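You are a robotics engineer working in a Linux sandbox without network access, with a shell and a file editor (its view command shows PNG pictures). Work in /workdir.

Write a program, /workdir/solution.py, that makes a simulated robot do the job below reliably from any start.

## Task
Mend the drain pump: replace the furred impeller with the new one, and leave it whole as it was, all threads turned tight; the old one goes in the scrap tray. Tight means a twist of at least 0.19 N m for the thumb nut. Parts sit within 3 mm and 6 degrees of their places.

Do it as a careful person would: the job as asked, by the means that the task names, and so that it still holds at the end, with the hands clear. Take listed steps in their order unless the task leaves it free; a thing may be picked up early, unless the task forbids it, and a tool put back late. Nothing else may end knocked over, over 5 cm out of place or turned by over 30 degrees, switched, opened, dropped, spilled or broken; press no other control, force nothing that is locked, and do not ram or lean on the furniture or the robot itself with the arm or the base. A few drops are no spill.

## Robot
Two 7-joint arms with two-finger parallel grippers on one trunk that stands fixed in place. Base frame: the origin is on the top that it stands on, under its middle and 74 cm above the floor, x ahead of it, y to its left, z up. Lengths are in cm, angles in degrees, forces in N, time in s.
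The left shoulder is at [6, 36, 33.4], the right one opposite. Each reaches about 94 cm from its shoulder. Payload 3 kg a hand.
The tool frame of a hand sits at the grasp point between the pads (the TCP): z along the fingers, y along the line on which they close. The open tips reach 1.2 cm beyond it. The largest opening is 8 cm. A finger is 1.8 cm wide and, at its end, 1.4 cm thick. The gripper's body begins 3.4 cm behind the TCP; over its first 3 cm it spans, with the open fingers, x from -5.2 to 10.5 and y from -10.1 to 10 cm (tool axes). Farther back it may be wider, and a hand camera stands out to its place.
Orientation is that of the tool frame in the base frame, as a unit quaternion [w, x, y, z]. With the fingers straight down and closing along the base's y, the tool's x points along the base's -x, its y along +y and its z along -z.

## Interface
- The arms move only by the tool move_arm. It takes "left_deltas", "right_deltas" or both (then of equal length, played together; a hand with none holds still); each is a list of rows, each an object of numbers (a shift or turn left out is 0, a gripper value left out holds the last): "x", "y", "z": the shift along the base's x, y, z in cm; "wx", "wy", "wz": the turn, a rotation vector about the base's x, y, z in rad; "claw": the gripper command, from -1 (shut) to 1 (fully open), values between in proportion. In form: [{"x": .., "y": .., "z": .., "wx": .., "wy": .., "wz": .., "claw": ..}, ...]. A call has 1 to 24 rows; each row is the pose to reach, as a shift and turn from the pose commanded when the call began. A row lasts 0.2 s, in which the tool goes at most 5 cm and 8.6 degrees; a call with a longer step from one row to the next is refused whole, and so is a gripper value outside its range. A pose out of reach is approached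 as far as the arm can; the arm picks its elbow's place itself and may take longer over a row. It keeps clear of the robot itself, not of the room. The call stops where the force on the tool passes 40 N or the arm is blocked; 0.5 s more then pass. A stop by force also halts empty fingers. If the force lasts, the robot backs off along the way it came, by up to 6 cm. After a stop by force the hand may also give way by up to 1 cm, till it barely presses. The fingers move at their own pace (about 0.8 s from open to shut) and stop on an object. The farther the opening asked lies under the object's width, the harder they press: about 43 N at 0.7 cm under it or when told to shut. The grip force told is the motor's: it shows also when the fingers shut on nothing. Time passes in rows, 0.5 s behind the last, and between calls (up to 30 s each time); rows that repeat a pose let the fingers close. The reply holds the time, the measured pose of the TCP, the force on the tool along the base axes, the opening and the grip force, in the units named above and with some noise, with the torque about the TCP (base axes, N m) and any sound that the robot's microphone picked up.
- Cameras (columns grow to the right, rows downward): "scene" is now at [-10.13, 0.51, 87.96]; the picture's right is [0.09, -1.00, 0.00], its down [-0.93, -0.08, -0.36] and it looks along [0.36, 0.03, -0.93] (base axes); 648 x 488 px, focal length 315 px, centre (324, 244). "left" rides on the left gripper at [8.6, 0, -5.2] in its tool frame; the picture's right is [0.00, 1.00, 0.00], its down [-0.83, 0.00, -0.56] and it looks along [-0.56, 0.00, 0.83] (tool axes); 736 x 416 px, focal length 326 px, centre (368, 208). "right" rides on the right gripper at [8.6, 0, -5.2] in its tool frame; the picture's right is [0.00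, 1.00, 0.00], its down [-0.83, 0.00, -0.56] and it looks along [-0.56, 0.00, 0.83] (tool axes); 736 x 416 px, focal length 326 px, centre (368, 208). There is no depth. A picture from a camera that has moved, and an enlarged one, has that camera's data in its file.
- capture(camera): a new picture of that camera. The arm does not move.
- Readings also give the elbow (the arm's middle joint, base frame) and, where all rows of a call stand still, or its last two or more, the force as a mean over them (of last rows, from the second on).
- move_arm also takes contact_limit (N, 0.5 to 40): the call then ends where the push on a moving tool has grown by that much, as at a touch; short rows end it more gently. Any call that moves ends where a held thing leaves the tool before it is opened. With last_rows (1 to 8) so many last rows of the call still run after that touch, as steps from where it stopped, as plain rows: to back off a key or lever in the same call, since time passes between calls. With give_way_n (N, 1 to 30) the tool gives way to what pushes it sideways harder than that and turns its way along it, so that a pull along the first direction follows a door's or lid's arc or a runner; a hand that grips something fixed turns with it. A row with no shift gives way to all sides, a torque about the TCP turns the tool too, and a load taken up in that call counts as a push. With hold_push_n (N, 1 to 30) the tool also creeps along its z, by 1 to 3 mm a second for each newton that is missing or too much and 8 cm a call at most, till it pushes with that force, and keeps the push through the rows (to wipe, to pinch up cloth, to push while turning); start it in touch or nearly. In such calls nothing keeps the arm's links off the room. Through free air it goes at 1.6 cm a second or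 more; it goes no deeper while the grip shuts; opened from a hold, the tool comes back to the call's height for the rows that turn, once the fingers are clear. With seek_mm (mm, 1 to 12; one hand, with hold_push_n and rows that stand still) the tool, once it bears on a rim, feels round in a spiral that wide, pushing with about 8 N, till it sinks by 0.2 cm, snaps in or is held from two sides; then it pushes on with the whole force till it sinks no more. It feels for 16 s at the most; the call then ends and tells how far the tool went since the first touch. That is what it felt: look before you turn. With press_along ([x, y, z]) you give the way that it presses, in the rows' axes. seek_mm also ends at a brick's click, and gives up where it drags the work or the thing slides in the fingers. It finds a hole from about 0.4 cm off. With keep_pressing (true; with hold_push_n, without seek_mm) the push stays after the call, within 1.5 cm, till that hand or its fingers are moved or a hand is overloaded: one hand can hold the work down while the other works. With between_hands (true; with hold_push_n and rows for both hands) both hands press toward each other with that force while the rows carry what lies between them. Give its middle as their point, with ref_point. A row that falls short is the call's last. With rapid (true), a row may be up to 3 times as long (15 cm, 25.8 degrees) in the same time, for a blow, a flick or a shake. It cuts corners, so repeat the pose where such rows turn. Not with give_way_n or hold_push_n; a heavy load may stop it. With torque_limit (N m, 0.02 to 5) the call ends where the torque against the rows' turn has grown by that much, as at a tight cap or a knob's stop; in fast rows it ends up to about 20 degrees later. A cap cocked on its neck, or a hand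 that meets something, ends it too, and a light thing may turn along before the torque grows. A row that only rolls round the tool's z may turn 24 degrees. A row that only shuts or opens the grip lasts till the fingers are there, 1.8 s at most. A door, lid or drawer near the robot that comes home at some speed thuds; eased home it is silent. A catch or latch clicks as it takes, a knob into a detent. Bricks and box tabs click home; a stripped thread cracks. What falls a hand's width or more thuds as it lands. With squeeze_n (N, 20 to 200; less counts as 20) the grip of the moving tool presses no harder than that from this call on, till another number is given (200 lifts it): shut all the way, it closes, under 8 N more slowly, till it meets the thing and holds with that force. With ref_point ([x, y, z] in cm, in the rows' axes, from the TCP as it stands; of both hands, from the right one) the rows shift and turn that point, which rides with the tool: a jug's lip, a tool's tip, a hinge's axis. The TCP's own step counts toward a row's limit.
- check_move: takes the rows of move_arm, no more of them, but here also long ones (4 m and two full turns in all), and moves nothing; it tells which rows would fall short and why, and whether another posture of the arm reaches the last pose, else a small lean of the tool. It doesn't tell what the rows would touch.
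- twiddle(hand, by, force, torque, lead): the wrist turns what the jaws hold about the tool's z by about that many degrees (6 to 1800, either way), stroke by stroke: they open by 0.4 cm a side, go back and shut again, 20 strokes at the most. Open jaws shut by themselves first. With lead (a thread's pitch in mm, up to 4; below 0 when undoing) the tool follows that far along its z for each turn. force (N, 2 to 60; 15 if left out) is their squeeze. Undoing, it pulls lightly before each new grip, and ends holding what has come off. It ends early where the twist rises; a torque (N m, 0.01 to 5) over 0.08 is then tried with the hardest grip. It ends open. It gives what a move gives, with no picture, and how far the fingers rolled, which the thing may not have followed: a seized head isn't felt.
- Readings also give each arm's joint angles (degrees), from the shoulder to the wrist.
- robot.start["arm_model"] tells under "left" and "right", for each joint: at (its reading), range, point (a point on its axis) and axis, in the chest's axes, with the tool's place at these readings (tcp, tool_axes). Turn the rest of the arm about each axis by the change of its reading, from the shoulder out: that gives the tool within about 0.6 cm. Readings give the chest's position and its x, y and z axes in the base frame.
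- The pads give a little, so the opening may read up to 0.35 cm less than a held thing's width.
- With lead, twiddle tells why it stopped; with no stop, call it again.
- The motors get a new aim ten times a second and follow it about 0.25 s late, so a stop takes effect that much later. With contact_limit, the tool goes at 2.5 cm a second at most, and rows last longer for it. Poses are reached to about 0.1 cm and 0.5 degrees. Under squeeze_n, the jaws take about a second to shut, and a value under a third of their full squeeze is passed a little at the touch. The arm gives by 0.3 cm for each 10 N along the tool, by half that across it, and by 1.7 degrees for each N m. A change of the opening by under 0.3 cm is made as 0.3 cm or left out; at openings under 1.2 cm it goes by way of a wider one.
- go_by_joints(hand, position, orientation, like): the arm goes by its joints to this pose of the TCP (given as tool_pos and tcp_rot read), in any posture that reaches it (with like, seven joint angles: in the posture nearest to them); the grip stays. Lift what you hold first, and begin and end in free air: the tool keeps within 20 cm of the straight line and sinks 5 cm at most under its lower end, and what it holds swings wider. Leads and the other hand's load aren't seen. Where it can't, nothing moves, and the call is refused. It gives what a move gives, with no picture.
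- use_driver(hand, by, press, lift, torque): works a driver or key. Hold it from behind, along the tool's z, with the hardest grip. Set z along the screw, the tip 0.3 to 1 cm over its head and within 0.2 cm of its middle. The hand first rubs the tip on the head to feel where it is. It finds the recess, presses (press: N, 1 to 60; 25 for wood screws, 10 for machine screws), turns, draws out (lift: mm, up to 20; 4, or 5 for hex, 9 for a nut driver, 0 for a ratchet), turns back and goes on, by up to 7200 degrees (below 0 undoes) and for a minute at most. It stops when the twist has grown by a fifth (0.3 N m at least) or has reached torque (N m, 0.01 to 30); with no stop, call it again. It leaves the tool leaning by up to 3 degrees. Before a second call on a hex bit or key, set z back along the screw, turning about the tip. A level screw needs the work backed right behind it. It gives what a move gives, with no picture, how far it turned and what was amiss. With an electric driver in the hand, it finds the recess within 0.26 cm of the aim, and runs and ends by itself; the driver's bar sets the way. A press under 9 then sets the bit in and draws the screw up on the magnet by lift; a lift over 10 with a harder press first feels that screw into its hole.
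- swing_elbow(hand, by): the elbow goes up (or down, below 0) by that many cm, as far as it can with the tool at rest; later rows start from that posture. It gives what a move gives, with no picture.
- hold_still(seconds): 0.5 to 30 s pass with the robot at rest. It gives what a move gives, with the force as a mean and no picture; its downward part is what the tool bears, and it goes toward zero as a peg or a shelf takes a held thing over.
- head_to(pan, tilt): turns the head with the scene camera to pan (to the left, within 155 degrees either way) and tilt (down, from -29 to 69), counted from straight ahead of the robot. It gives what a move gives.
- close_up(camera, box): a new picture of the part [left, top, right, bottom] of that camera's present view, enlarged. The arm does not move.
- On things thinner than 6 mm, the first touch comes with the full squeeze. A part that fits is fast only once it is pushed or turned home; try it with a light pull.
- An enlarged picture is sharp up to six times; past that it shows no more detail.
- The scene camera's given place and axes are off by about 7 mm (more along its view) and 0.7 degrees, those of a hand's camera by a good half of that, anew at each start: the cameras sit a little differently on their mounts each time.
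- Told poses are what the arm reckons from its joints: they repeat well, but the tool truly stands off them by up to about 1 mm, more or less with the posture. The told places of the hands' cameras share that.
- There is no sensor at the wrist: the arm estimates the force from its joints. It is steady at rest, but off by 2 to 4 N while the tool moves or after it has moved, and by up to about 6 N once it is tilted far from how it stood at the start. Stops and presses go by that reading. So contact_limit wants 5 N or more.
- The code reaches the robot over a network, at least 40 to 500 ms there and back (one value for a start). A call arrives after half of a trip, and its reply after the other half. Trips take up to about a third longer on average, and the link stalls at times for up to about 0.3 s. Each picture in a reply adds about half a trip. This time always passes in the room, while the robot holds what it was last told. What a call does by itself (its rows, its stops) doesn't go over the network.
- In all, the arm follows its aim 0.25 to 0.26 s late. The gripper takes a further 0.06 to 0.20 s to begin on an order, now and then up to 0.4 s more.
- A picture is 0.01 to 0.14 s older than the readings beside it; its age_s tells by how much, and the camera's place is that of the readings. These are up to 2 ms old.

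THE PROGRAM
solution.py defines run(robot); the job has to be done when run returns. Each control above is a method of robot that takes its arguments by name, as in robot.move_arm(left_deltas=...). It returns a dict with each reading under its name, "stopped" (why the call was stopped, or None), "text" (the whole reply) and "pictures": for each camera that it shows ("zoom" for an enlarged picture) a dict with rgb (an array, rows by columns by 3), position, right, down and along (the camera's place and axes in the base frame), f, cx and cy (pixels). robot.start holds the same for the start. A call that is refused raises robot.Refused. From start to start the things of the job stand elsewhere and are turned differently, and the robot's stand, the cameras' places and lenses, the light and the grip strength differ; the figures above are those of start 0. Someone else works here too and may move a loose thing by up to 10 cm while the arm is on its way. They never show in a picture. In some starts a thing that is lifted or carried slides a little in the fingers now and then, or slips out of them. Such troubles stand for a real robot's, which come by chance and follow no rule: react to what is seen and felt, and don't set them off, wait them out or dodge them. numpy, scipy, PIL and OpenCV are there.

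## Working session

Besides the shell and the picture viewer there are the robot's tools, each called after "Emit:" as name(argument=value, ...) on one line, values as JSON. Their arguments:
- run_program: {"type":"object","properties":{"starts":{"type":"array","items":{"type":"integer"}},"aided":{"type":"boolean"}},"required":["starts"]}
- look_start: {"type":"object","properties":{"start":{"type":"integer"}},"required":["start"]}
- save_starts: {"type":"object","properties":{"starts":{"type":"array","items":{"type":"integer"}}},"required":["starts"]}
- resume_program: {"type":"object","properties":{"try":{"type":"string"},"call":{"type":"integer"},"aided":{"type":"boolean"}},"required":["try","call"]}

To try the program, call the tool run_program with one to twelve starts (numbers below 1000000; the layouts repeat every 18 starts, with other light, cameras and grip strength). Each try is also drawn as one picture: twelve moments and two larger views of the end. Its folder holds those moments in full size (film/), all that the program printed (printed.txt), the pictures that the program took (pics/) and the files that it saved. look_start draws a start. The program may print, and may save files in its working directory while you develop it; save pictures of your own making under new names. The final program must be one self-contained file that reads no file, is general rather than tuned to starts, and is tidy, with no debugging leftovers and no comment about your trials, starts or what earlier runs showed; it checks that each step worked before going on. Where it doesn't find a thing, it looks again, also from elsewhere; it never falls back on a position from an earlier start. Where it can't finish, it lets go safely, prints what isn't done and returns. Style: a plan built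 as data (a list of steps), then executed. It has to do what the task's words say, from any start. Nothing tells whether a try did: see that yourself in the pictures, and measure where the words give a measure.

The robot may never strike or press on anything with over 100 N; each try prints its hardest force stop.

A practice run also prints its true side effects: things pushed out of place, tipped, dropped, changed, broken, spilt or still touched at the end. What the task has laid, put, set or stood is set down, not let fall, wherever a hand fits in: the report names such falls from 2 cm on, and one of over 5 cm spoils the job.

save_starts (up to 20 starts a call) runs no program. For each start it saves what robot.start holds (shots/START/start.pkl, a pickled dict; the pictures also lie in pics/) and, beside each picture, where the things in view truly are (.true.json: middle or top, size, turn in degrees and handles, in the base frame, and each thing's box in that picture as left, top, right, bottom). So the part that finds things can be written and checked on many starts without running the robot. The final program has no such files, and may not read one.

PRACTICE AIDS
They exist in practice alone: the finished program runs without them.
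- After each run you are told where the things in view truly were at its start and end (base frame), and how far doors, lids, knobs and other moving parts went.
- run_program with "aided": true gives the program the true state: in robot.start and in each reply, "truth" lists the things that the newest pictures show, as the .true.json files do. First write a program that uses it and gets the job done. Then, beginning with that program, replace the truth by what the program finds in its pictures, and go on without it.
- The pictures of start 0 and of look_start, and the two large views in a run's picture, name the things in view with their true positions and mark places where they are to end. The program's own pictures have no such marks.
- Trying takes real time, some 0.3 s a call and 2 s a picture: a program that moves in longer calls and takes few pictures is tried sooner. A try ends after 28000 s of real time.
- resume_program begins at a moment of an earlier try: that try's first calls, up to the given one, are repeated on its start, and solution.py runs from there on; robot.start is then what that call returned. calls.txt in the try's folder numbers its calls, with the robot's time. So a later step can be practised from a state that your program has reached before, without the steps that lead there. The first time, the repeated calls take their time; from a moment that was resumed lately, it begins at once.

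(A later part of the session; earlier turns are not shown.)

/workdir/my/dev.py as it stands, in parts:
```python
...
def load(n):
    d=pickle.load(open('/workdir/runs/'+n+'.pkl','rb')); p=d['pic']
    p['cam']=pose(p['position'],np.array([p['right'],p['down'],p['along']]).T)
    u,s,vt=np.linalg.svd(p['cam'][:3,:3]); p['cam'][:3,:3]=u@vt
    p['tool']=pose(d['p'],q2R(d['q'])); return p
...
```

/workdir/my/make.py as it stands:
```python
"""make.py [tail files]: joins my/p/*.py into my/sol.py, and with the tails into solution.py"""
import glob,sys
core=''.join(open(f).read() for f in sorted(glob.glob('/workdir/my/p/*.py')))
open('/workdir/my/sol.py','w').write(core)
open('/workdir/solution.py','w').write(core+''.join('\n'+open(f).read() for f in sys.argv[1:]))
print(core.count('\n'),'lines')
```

Emit:
resume_program(try="058_start405", call=441)

```text
start 405: the program ran to its end; ended at 1424 s after 213 calls; force stops 0; side effects: none; picture: runs/059_start405/film.png
truly, at the start (base frame, cm): new impeller middle [35.3, 18.1, 1.3], turned -10.0 degrees; pump housing middle [29.4, 7.0, 9.9], turned -90.0 degrees; clamp plate middle [31.0, 7.0, 11.6], turned -90.0 degrees; thumb nut middle [31.0, 11.6, 11.8], turned -90.0 degrees; thumb nut middle [31.0, 2.4, 11.8], turned -90.0 degrees; scrap tray top [17.2, 13.9, 0.4], turned 113.0 degrees; drain pump leaflet middle [56.9, 19.4, 13.3], turned -78.0 degrees; pump spares box middle [64.0, -43.0, 6.0], turned -99.0 degrees
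truly, at the end (base frame, cm): pump housing middle [29.4, 7.0, 9.9], turned -91.0 degrees; clamp plate middle [30.9, 6.9, 11.6], turned -90.0 degrees; thumb nut middle [31.0, 11.6, 11.8], turned 106.0 degrees; thumb nut middle [31.0, 2.4, 11.8], turned -7.0 degrees; furred impeller middle [17.4, 13.5, 1.7], turned -67.0 degrees; scrap tray top [17.2, 13.9, 0.4], turned 113.0 degrees
screw on right nut: the right arm was stopped: stopped in row 15 (right hand): the held thing left the tool; the commanded pose is now the measured one
done
```

```bash
cd /workdir && rm -rf my/p_v4 && cp -r my/p my/p_v4 && python3 my/make.py && cp solution.py my/final_v4.py && md5sum solution.py && tail -12 solution.py && python3 -m pyflakes solution.py 2>&1 | head; awk 'length>130' solution.py | wc -l; grep -nE "open\(|pickle|truth|import " solution.py
```

```text
1824 lines
282f16df79fcaa2285f36f181c14b50f  solution.py
                job.recover()
    return False


def run(robot):
    job = Job(robot)
    for done, step in enumerate(PLAN):
        if not attempt(job, step):
            job.give_up()
            print("Not done:", ", ".join(map(title, PLAN[done:])))
            return
    print("The pump is mended.")
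python3.13: No module named pyflakes
0
7:import contextlib
8:import itertools
9:import math
10:import re
12:import cv2
13:import numpy as np
14:from scipy.spatial.transform import Rotation
```

Emit:
run_program(starts=[414,415,416,417,418,419,420,421,422,423,424,425])

```text
start 414: the program ran to its end; ended at 790 s after 440 calls; force stops 0; side effects: none; picture: runs/060_start414/film.png
truly, at the start (base frame, cm): new impeller middle [27.7, -6.1, 1.3], turned -73.0 degrees; pump housing middle [24.4, 7.0, 9.9], turned -90.0 degrees; clamp plate middle [26.0, 7.0, 11.6], turned -90.0 degrees; thumb nut middle [26.0, 11.6, 11.8], turned -90.0 degrees; thumb nut middle [26.0, 2.4, 11.8], turned -90.0 degrees; pump spares box middle [59.0, -43.0, 6.0], turned -99.0 degrees
truly, at the end (base frame, cm): new impeller middle [26.0, 7.0, 9.0], turned -30.0 degrees; pump housing middle [24.4, 7.0, 9.9], turned -89.0 degrees; clamp plate middle [26.0, 6.9, 11.6], turned -91.0 degrees; thumb nut middle [26.0, 11.6, 11.8], turned 119.0 degrees; thumb nut middle [26.0, 2.4, 11.8], turned 179.0 degrees; furred impeller middle [19.0, 20.2, 1.7], turned -49.0 degrees; scrap tray top [17.4, 22.6, 0.4], turned -74.0 degrees
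The pump is mended.

start 415: the program ran to its end; ended at 1287 s after 623 calls; force stops 1, the hardest at 40 N; side effects: none; picture: runs/060_start415/film.png
truly, at the start (base frame, cm): new impeller middle [19.0, 18.6, 1.3], turned -126.0 degrees; pump housing middle [24.4, 2.0, 9.9], turned -90.0 degrees; clamp plate middle [26.0, 2.0, 11.6], turned -90.0 degrees; thumb nut middle [26.0, 6.6, 11.8], turned -90.0 degrees; thumb nut middle [26.0, -2.6, 11.8], turned -90.0 degrees; scrap tray top [36.2, 20.7, 0.4], turned -129.0 degrees; drain pump leaflet middle [58.0, 2.8, 13.3], turned -97.0 degrees; scrap tray middle [36.2, 20.7, 1.5], turned -129.0 degrees; pump spares box middle [59.0, -48.0, 6.0], turned -99.0 degrees
truly, at the end (base frame, cm): pump housing middle [24.4, 2.1, 9.9], turned -90.0 degrees; clamp plate middle [26.0, 1.9, 11.6], turned -90.0 degrees; thumb nut middle [26.0, 6.6, 11.8], turned -50.0 degrees; thumb nut middle [26.0, -2.6, 11.8], turned -161.0 degrees; furred impeller middle [36.3, 20.5, 1.7], turned -71.0 degrees; scrap tray top [36.2, 20.7, 0.4], turned -129.0 degrees
seat pump housing: the pump housing catches on the way down
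seat pump housing: the right arm was stopped: stopped in row 5 (right hand): the held thing left the tool; the commanded pose is now the measured one
seat pump housing: the left arm was stopped: stopped in row 16 (left hand): the force on the tool passed its limit at 40 N (the readings are from after the stop); the commanded pose is now the measured one
The pump is mended.

start 416: the program ran to its end; ended at 814 s after 440 calls; force stops 0; side effects: none; picture: runs/060_start416/film.png
truly, at the start (base frame, cm): new impeller middle [23.9, -19.5, 1.3], turned 52.0 degrees; pump housing middle [37.0, -23.8, 9.9], turned -45.0 degrees; clamp plate middle [38.2, -22.6, 11.6], turned -45.0 degrees; thumb nut middle [34.9, -19.4, 11.8], turned -45.0 degrees; thumb nut middle [41.4, -25.9, 11.8], turned -45.0 degrees; scrap tray top [12.5, -7.4, 0.4], turned -42.0 degrees; drain pump leaflet middle [67.6, -7.8, 13.3], turned -35.0 degrees
truly, at the end (base frame, cm): pump housing middle [37.1, -23.8, 9.9], turned -44.0 degrees; clamp plate middle [38.3, -22.6, 11.6], turned -45.0 degrees; thumb nut middle [34.9, -19.4, 11.8], turned -107.0 degrees; thumb nut middle [41.4, -25.9, 11.8], turned -141.0 degrees; furred impeller middle [14.7, -9.3, 1.7], turned -102.0 degrees; scrap tray top [12.5, -7.4, 0.4], turned -42.0 degrees
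The pump is mended.

start 417: the program ran to its end; ended at 862 s after 476 calls; force stops 0; side effects: none; picture: runs/060_start417/film.png
truly, at the start (base frame, cm): new impeller middle [12.0, 16.5, 1.3], turned -49.0 degrees; pump housing middle [24.4, 7.0, 9.9], turned -90.0 degrees; clamp plate middle [26.0, 7.0, 11.6], turned -90.0 degrees; thumb nut middle [26.0, 11.6, 11.8], turned -90.0 degrees; thumb nut middle [26.0, 2.4, 11.8], turned -90.0 degrees; scrap tray top [28.7, 30.9, 0.4], turned 162.0 degrees; drain pump leaflet middle [48.8, 17.2, 13.3], turned -90.0 degrees; scrap tray middle [28.7, 30.9, 1.5], turned 162.0 degrees
truly, at the end (base frame, cm): new impeller middle [26.0, 7.0, 9.0], turned -30.0 degrees; pump housing middle [24.3, 7.0, 9.9], turned -90.0 degrees; clamp plate middle [25.9, 6.9, 11.6], turned -90.0 degrees; thumb nut middle [26.0, 11.6, 11.8], turned -148.0 degrees; thumb nut middle [26.0, 2.4, 11.8], turned -116.0 degrees; furred impeller middle [28.7, 30.9, 1.7], turned -78.0 degrees; scrap tray top [28.7, 30.9, 0.4], turned 162.0 degrees
seat clamp plate: the clamp plate isn't between the fingers
The pump is mended.

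start 418: the program ran to its end; ended at 869 s after 477 calls; force stops 0; side effects: none; picture: runs/060_start418/film.png
truly, at the start (base frame, cm): pump housing middle [29.4, 2.0, 9.9], turned -90.0 degrees; clamp plate middle [31.0, 2.0, 11.6], turned -90.0 degrees; thumb nut middle [31.0, 6.6, 11.8], turned -90.0 degrees; thumb nut middle [31.0, -2.6, 11.8], turned -90.0 degrees; scrap tray top [43.7, 22.4, 0.4], turned -6.0 degrees; drain pump leaflet middle [54.7, -8.5, 13.3], turned -73.0 degrees; scrap tray middle [43.7, 22.4, 1.5], turned -6.0 degrees
truly, at the end (base frame, cm): new impeller middle [31.0, 2.0, 9.0], turned -90.0 degrees; pump housing middle [29.4, 2.0, 9.9], turned -90.0 degrees; clamp plate middle [31.0, 1.9, 11.6], turned -89.0 degrees; thumb nut middle [31.0, 6.6, 11.8], turned 21.0 degrees; thumb nut middle [31.0, -2.6, 11.8], turned -170.0 degrees; furred impeller middle [41.0, 22.3, 1.7], turned -156.0 degrees; scrap tray top [43.7, 22.4, 0.4], turned -6.0 degrees
The pump is mended.

start 419: the program ran to its end; ended at 1197 s after 631 calls; force stops 0; side effects: none; picture: runs/060_start419/film.png
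truly, at the start (base frame, cm): pump housing middle [11.6, -1.7, 9.9], turned -135.0 degrees; clamp plate middle [12.7, -2.8, 11.6], turned -135.0 degrees; thumb nut middle [16.0, 0.4, 11.8], turned -135.0 degrees; thumb nut middle [9.5, -6.1, 11.8], turned -135.0 degrees; scrap tray top [31.9, 11.3, 0.4], turned 77.0 degrees; drain pump leaflet middle [39.5, -18.1, 13.3], turned -150.0 degrees; scrap tray middle [31.9, 11.3, 1.5], turned 77.0 degrees
truly, at the end (base frame, cm): pump housing middle [11.6, -1.7, 9.9], turned -136.0 degrees; clamp plate middle [12.7, -2.9, 11.6], turned -135.0 degrees; thumb nut middle [16.0, 0.4, 11.8], turned 174.0 degrees; thumb nut middle [9.5, -6.1, 11.8], turned -118.0 degrees; furred impeller middle [32.3, 11.0, 1.7], turned -163.0 degrees; scrap tray top [31.9, 11.3, 0.4], turned 77.0 degrees; drain pump leaflet middle [39.5, -18.1, 13.3], turned -150.0 degrees
The pump is mended.

start 420: the program ran to its end; ended at 1189 s after 756 calls; force stops 0; side effects: none; picture: runs/060_start420/film.png
truly, at the start (base frame, cm): pump housing middle [19.4, -3.0, 9.9], turned -90.0 degrees; clamp plate middle [21.0, -3.0, 11.6], turned -90.0 degrees; thumb nut middle [21.0, 1.6, 11.8], turned -90.0 degrees; thumb nut middle [21.0, -7.6, 11.8], turned -90.0 degrees; scrap tray top [34.7, 18.6, 0.4], turned 46.0 degrees; drain pump leaflet middle [51.2, -16.0, 13.3], turned -79.0 degrees
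truly, at the end (base frame, cm): pump housing middle [19.3, -3.0, 9.9], turned -89.0 degrees; clamp plate middle [21.1, -3.1, 11.6], turned -90.0 degrees; thumb nut middle [21.0, 1.6, 11.8], turned -150.0 degrees; thumb nut middle [21.0, -7.6, 11.8], turned -167.0 degrees; furred impeller middle [35.1, 18.2, 1.7], turned 14.0 degrees; scrap tray top [34.7, 18.6, 0.4], turned 46.0 degrees
unscrew right nut: the left arm was stopped: stopped in row 3 (left hand): the held thing left the tool; the commanded pose is now the measured one
screw on left nut: the left nut doesn't sit in its place
The pump is mended.

start 421: the program ran to its end; ended at 867 s after 475 calls; force stops 0; side effects: none; picture: runs/060_start421/film.png
truly, at the start (base frame, cm): new impeller middle [34.5, 4.3, 1.3], turned -129.0 degrees; pump housing middle [29.4, 17.0, 9.9], turned -90.0 degrees; clamp plate middle [31.0, 17.0, 11.6], turned -90.0 degrees; thumb nut middle [31.0, 21.6, 11.8], turned -90.0 degrees; thumb nut middle [31.0, 12.4, 11.8], turned -90.0 degrees; scrap tray top [26.6, 34.2, 0.4], turned -91.0 degrees; drain pump leaflet middle [50.0, 10.1, 13.3], turned -95.0 degrees; scrap tray middle [26.6, 34.2, 1.5], turned -91.0 degrees
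truly, at the end (base frame, cm): new impeller middle [31.1, 17.0, 9.0], turned 30.0 degrees; pump housing middle [29.3, 17.0, 9.9], turned -90.0 degrees; clamp plate middle [31.1, 16.9, 11.6], turned -90.0 degrees; thumb nut middle [31.0, 21.6, 11.8], turned 104.0 degrees; thumb nut middle [31.0, 12.4, 11.8], turned -129.0 degrees; furred impeller middle [28.0, 33.9, 1.7], turned -36.0 degrees; scrap tray top [26.6, 34.2, 0.4], turned -91.0 degrees
The pump is mended.

start 422: the program ran to its end; ended at 863 s after 445 calls; force stops 0; side effects: none; picture: runs/060_start422/film.png
truly, at the start (base frame, cm): new impeller middle [19.2, 16.9, 1.3], turned -76.0 degrees; pump housing middle [29.4, 7.0, 9.9], turned -90.0 degrees; clamp plate middle [31.0, 7.0, 11.6], turned -90.0 degrees; thumb nut middle [31.0, 11.6, 11.8], turned -90.0 degrees; thumb nut middle [31.0, 2.4, 11.8], turned -90.0 degrees; scrap tray top [49.6, 35.2, 0.4], turned -122.0 degrees; drain pump leaflet middle [54.0, -2.1, 13.3], turned -88.0 degrees; scrap tray middle [49.6, 35.2, 1.5], turned -122.0 degrees
truly, at the end (base frame, cm): new impeller middle [31.0, 7.0, 9.0], turned -90.0 degrees; pump housing middle [29.4, 7.1, 9.9], turned -90.0 degrees; clamp plate middle [31.0, 7.0, 11.6], turned -90.0 degrees; thumb nut middle [31.0, 11.6, 11.8], turned 101.0 degrees; thumb nut middle [31.0, 2.4, 11.8], turned -179.0 degrees; furred impeller middle [49.3, 35.4, 1.7], turned -121.0 degrees; scrap tray top [49.6, 35.2, 0.4], turned -122.0 degrees
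The pump is mended.

start 423: the program ran to its end; ended at 1201 s after 608 calls; force stops 0; side effects: none; picture: runs/060_start423/film.png
truly, at the start (base frame, cm): new impeller middle [35.3, 18.1, 1.3], turned -10.0 degrees; pump housing middle [29.4, 7.0, 9.9], turned -90.0 degrees; clamp plate middle [31.0, 7.0, 11.6], turned -90.0 degrees; thumb nut middle [31.0, 11.6, 11.8], turned -90.0 degrees; thumb nut middle [31.0, 2.4, 11.8], turned -90.0 degrees; scrap tray top [17.2, 13.9, 0.4], turned 113.0 degrees; drain pump leaflet middle [56.9, 19.4, 13.3], turned -78.0 degrees; pump spares box middle [64.0, -43.0, 6.0], turned -99.0 degrees
truly, at the end (base frame, cm): new impeller middle [31.0, 7.0, 9.0], turned -150.0 degrees; pump housing middle [29.4, 7.0, 9.9], turned -91.0 degrees; clamp plate middle [30.9, 6.9, 11.6], turned -91.0 degrees; thumb nut middle [31.0, 11.6, 11.8], turned -24.0 degrees; thumb nut middle [31.0, 2.4, 11.8], turned 144.0 degrees; furred impeller middle [17.4, 13.5, 1.7], turned -73.0 degrees; scrap tray top [17.2, 13.9, 0.4], turned 113.0 degrees
screw on right nut: the right arm was stopped: stopped in row 3 (right hand): the held thing left the tool; the commanded pose is now the measured one
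screw on right nut: the right nut isn't between the fingers
The pump is mended.

start 424: the program ran to its end; ended at 853 s after 468 calls; force stops 0; side effects: none; picture: runs/060_start424/film.png
truly, at the start (base frame, cm): new impeller middle [34.4, -5.1, 1.3], turned 150.0 degrees; pump housing middle [29.4, 7.0, 9.9], turned -90.0 degrees; clamp plate middle [31.0, 7.0, 11.6], turned -90.0 degrees; thumb nut middle [31.0, 11.6, 11.8], turned -90.0 degrees; thumb nut middle [31.0, 2.4, 11.8], turned -90.0 degrees; scrap tray top [14.8, 16.1, 0.4], turned 18.0 degrees; drain pump leaflet middle [57.5, 9.4, 13.3], turned -106.0 degrees; pump spares box middle [64.0, -43.0, 6.0], turned -99.0 degrees
truly, at the end (base frame, cm): new impeller middle [31.0, 7.0, 9.0], turned 90.0 degrees; pump housing middle [29.4, 7.0, 9.9], turned -90.0 degrees; clamp plate middle [31.0, 6.9, 11.6], turned -90.0 degrees; thumb nut middle [31.0, 11.6, 11.8], turned -146.0 degrees; thumb nut middle [31.0, 2.4, 11.8], turned -160.0 degrees; furred impeller middle [15.3, 14.9, 1.7], turned -69.0 degrees; scrap tray top [14.8, 16.1, 0.4], turned 18.0 degrees
The pump is mended.

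start 425: the program ran to its end; ended at 931 s after 450 calls; force stops 1, the hardest at 40 N; side effects: none; picture: runs/060_start425/film.png
truly, at the start (base frame, cm): new impeller middle [22.9, 22.9, 1.3], turned -39.0 degrees; pump housing middle [29.4, 7.0, 9.9], turned -90.0 degrees; clamp plate middle [31.0, 7.0, 11.6], turned -90.0 degrees; thumb nut middle [31.0, 11.6, 11.8], turned -90.0 degrees; thumb nut middle [31.0, 2.4, 11.8], turned -90.0 degrees; scrap tray top [42.6, 19.6, 0.4], turned 45.0 degrees; drain pump leaflet middle [66.1, 12.4, 13.3], turned -92.0 degrees; scrap tray middle [42.6, 19.6, 1.5], turned 45.0 degrees
truly, at the end (base frame, cm): new impeller middle [31.0, 7.0, 9.0], turned -90.0 degrees; pump housing middle [29.3, 7.0, 9.9], turned -90.0 degrees; clamp plate middle [31.0, 6.9, 11.6], turned -91.0 degrees; thumb nut middle [31.0, 11.6, 11.8], turned -145.0 degrees; thumb nut middle [31.0, 2.4, 11.8], turned -163.0 degrees; furred impeller middle [42.6, 19.3, 1.7], turned -81.0 degrees; scrap tray top [42.6, 19.6, 0.4], turned 45.0 degrees
screw on left nut: the right arm was stopped: stopped in row 4 (right hand): the held thing left the tool; the commanded pose is now the measured one
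screw on left nut: the right arm was stopped: stopped in row 12 (right hand): the force on the tool passed its limit at 40 N (the readings are from after the stop); the commanded pose is now the measured one
The pump is mended.
```

View /workdir/runs/060_start415/film.png

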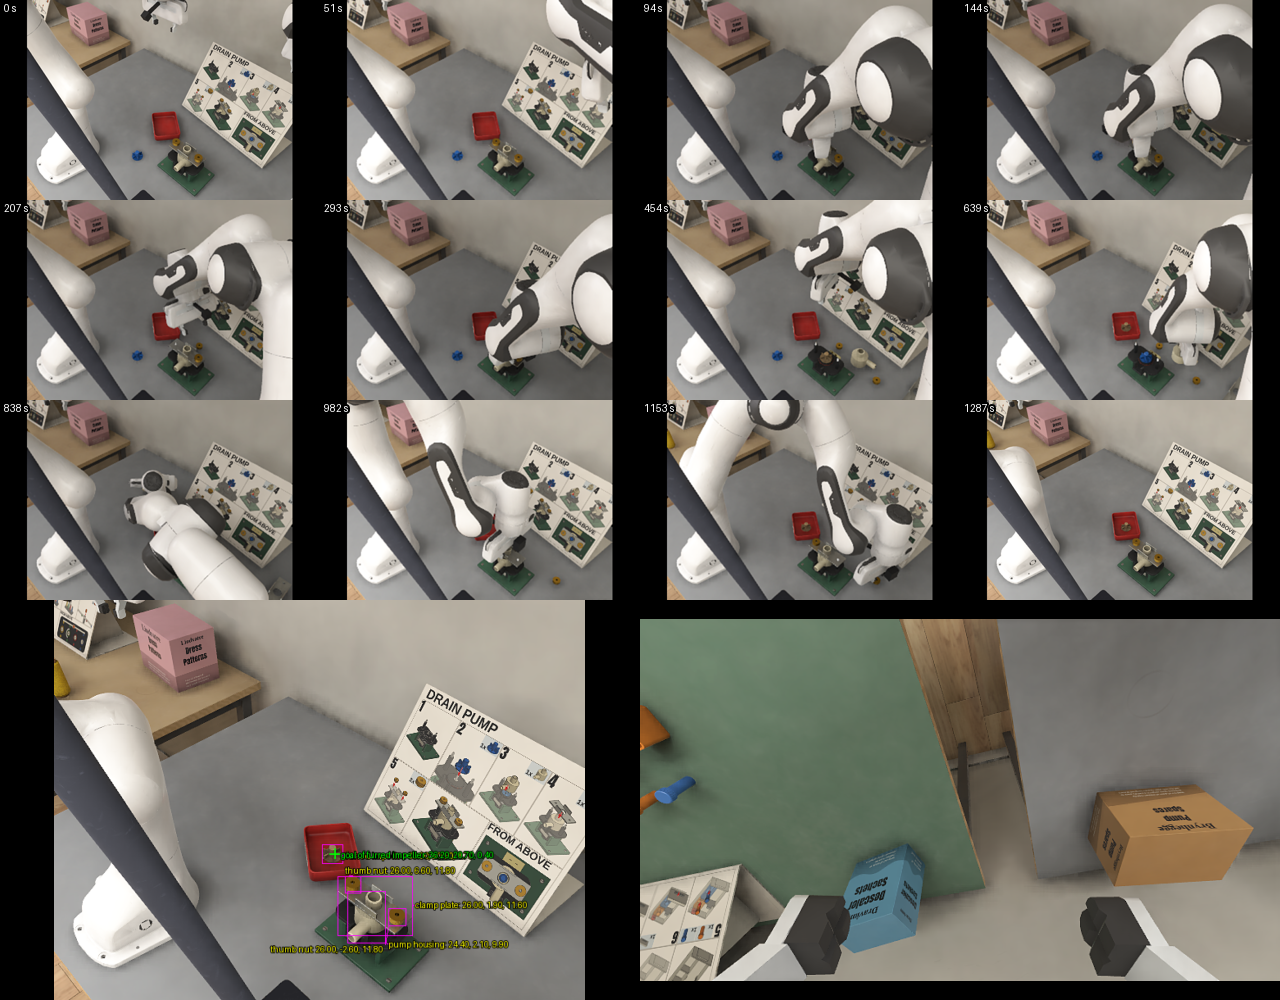

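View /workdir/runs/060_start420/film.png

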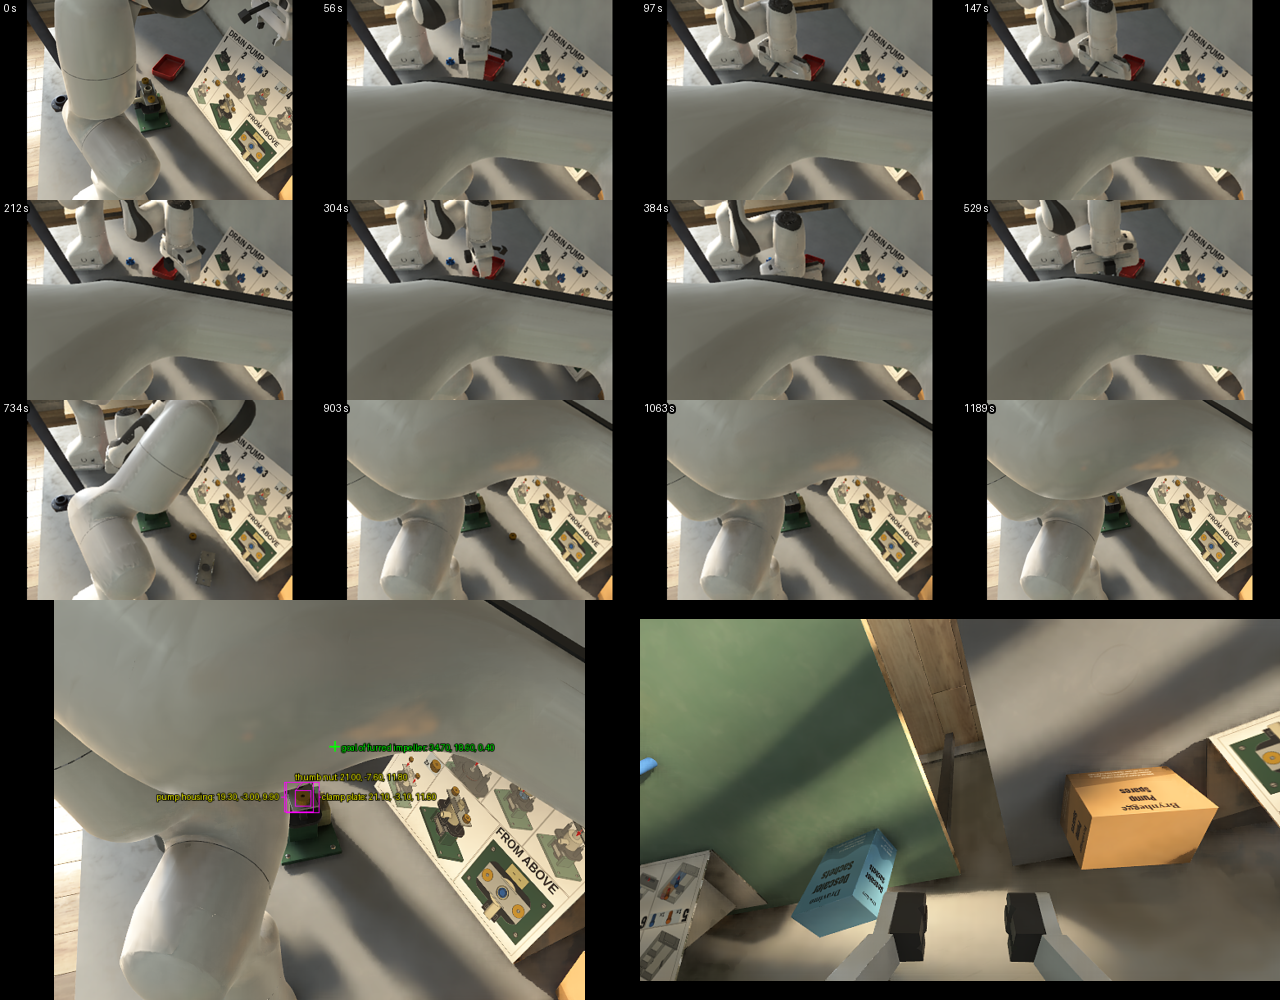

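View /workdir/runs/060_start425/film.png

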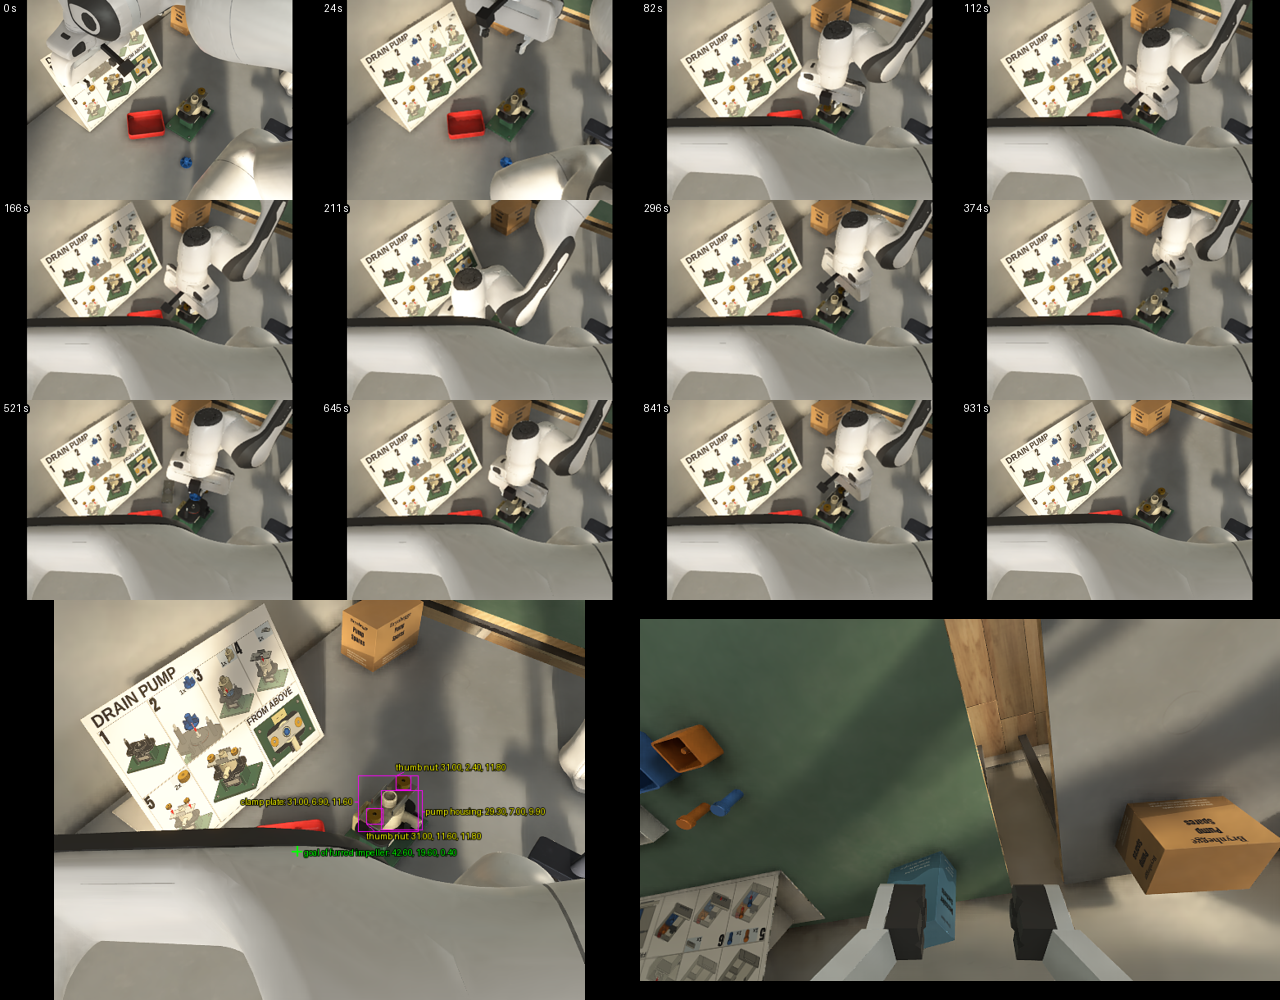

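```bash
cd /workdir; md5sum solution.py my/final_v4.py; ls runs/060_start425 runs/060_start425/film; ls runs/060_start425/pics | tail -30
```

```text
282f16df79fcaa2285f36f181c14b50f  solution.py
282f16df79fcaa2285f36f181c14b50f  my/final_v4.py
runs/060_start425:
calls.txt
film
film.png
pics
printed.txt
solution.py

runs/060_start425/film:
00_0s.png
01_24s.png
02_82s.png
03_112s.png
04_166s.png
05_211s.png
06_296s.png
07_374s.png
08_521s.png
09_645s.png
10_841s.png
11_931s.png
346_right.json
346_right.png
352_right.json
352_right.png
358_right.json
358_right.png
361_right.json
361_right.png
364_right.json
364_right.png
371_right.json
371_right.png
374_right.json
374_right.png
378_right.json
378_right.png
384_right.json
384_right.png
390_right.json
390_right.png
438_right.json
438_right.png
441_right.json
441_right.png
444_right.json
444_right.png
450_right.json
450_right.png
497_right.json
497_right.png
```

```bash
cd /workdir && cat > my/endcheck.py <<'EOF'
import glob,json,re,sys,os
import numpy as np, cv2
pump={414:(26,7),415:(26,2),416:(38.2,-22.6),417:(26,7),418:(31,2),419:(12.7,-2.8),420:(21,-3),421:(31,17),422:(31,7),423:(31,7),424:(31,7),425:(31,7)}
def crop(f,p,size):
    d=json.load(open(f[:-4]+'.json')); im=cv2.imread(f)
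    k={a:d[a] for a in d}
    pos=np.array(k['position']); v=np.array(p)-pos
    z=v@np.array(k['along'])
    if z<3 or z>32: return None
    u=v@np.array(k['right'])/z*k['f']+k['cx']; w=v@np.array(k['down'])/z*k['f']+k['cy']
    if not(40<u<696 and 30<w<386): return None
    r=size/z*k['f']
    M=np.array([[150/r,0,150-150/r*u],[0,150/r,150-150/r*w]])
    return cv2.warpAffine(im,M,(300,300))
def pics(s): return sorted([f for f in glob.glob(f'runs/060_start{s}/pics/*.png') if 'scene' not in f],key=lambda f:int(os.path.basename(f).split('_')[0]))
out=[]
for s,(x,y) in pump.items():
    for f in pics(s)[::-1]:
        c=crop(f,(x,y,11),8)
        if c is not None:
            cv2.putText(c,f'{s} {os.path.basename(f)[:-4]}',(4,16),0,0.55,(255,255,255),2); out.append(c); break
for s in (415,416,419,420):
    best=None
    for f in pics(s):
        c=crop(f,(*pump[s],9),5)
        if c is None: continue
        m=c[100:200,100:200].astype(float); blue=(m[...,0]>1.35*m[...,2]+10).mean()
        if blue>0.25: best=(c,f)
    c,f=best; cv2.putText(c,f'{s} {os.path.basename(f)[:-4]}',(4,16),0,0.55,(255,255,255),2); out.append(c)
cv2.imwrite('my/end060.png',np.vstack([np.hstack(out[i:i+4]) for i in range(0,16,4)]))
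EOF
head -c 400 runs/060_start425/pics/450_right.json; echo; python3 my/endcheck.py
```

```text
{"position": [33.16, -6.07, 23.76], "right": [-0.966, -0.2584, -0.0017], "down": [-0.2145, 0.7982, 0.5628], "along": [-0.1441, 0.5441, -0.8265], "f": 326.2, "cx": 368.0, "cy": 208.0, "age_s": 0.088}
```

View /workdir/my/end060.png

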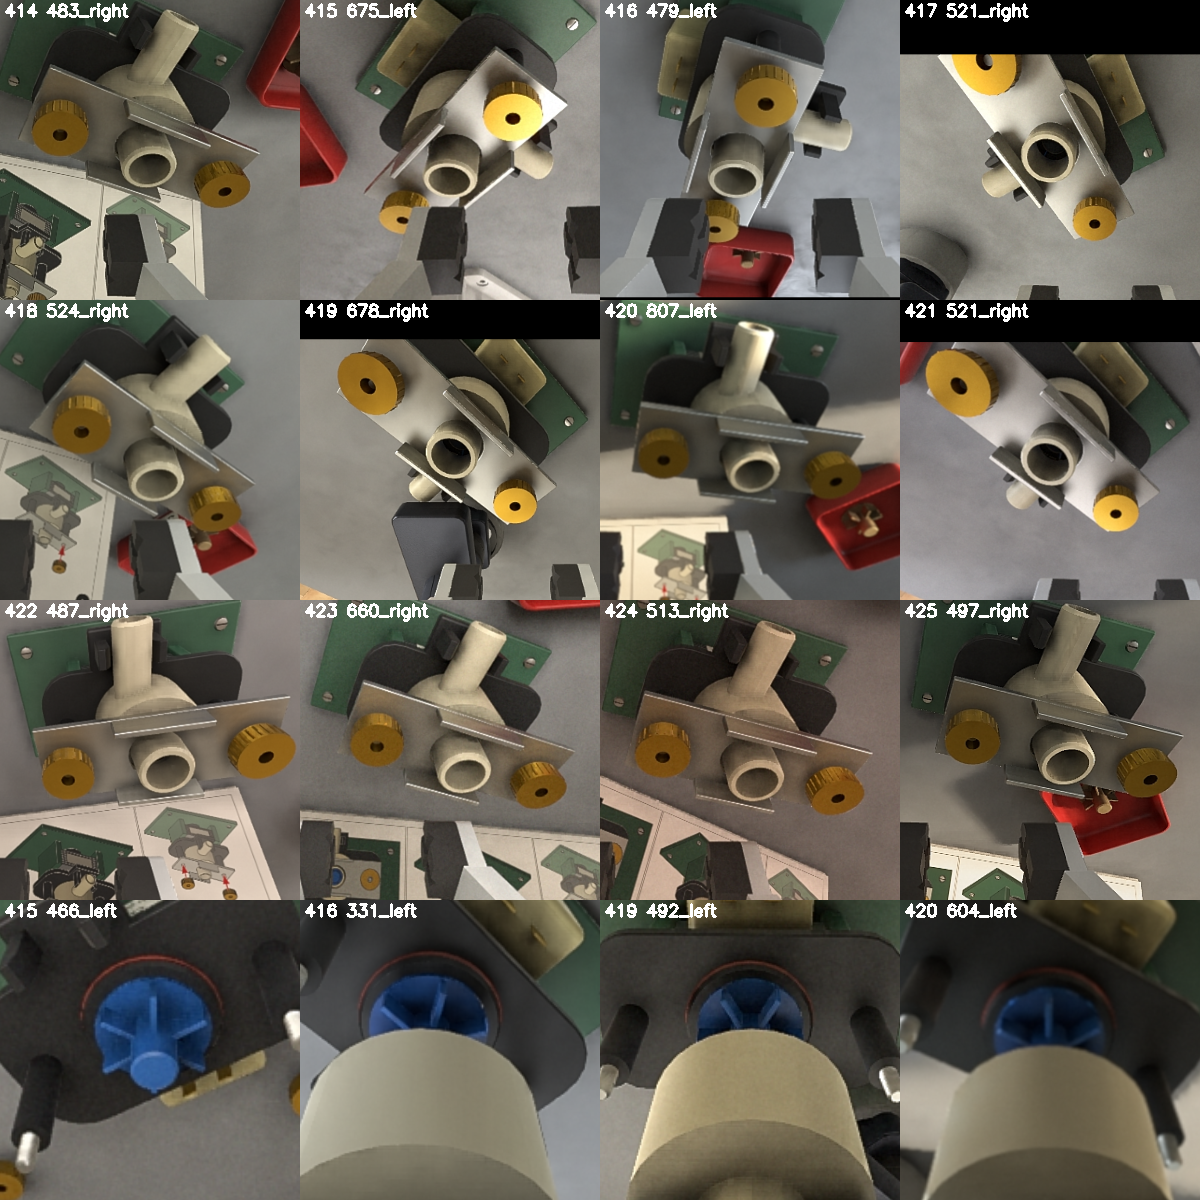

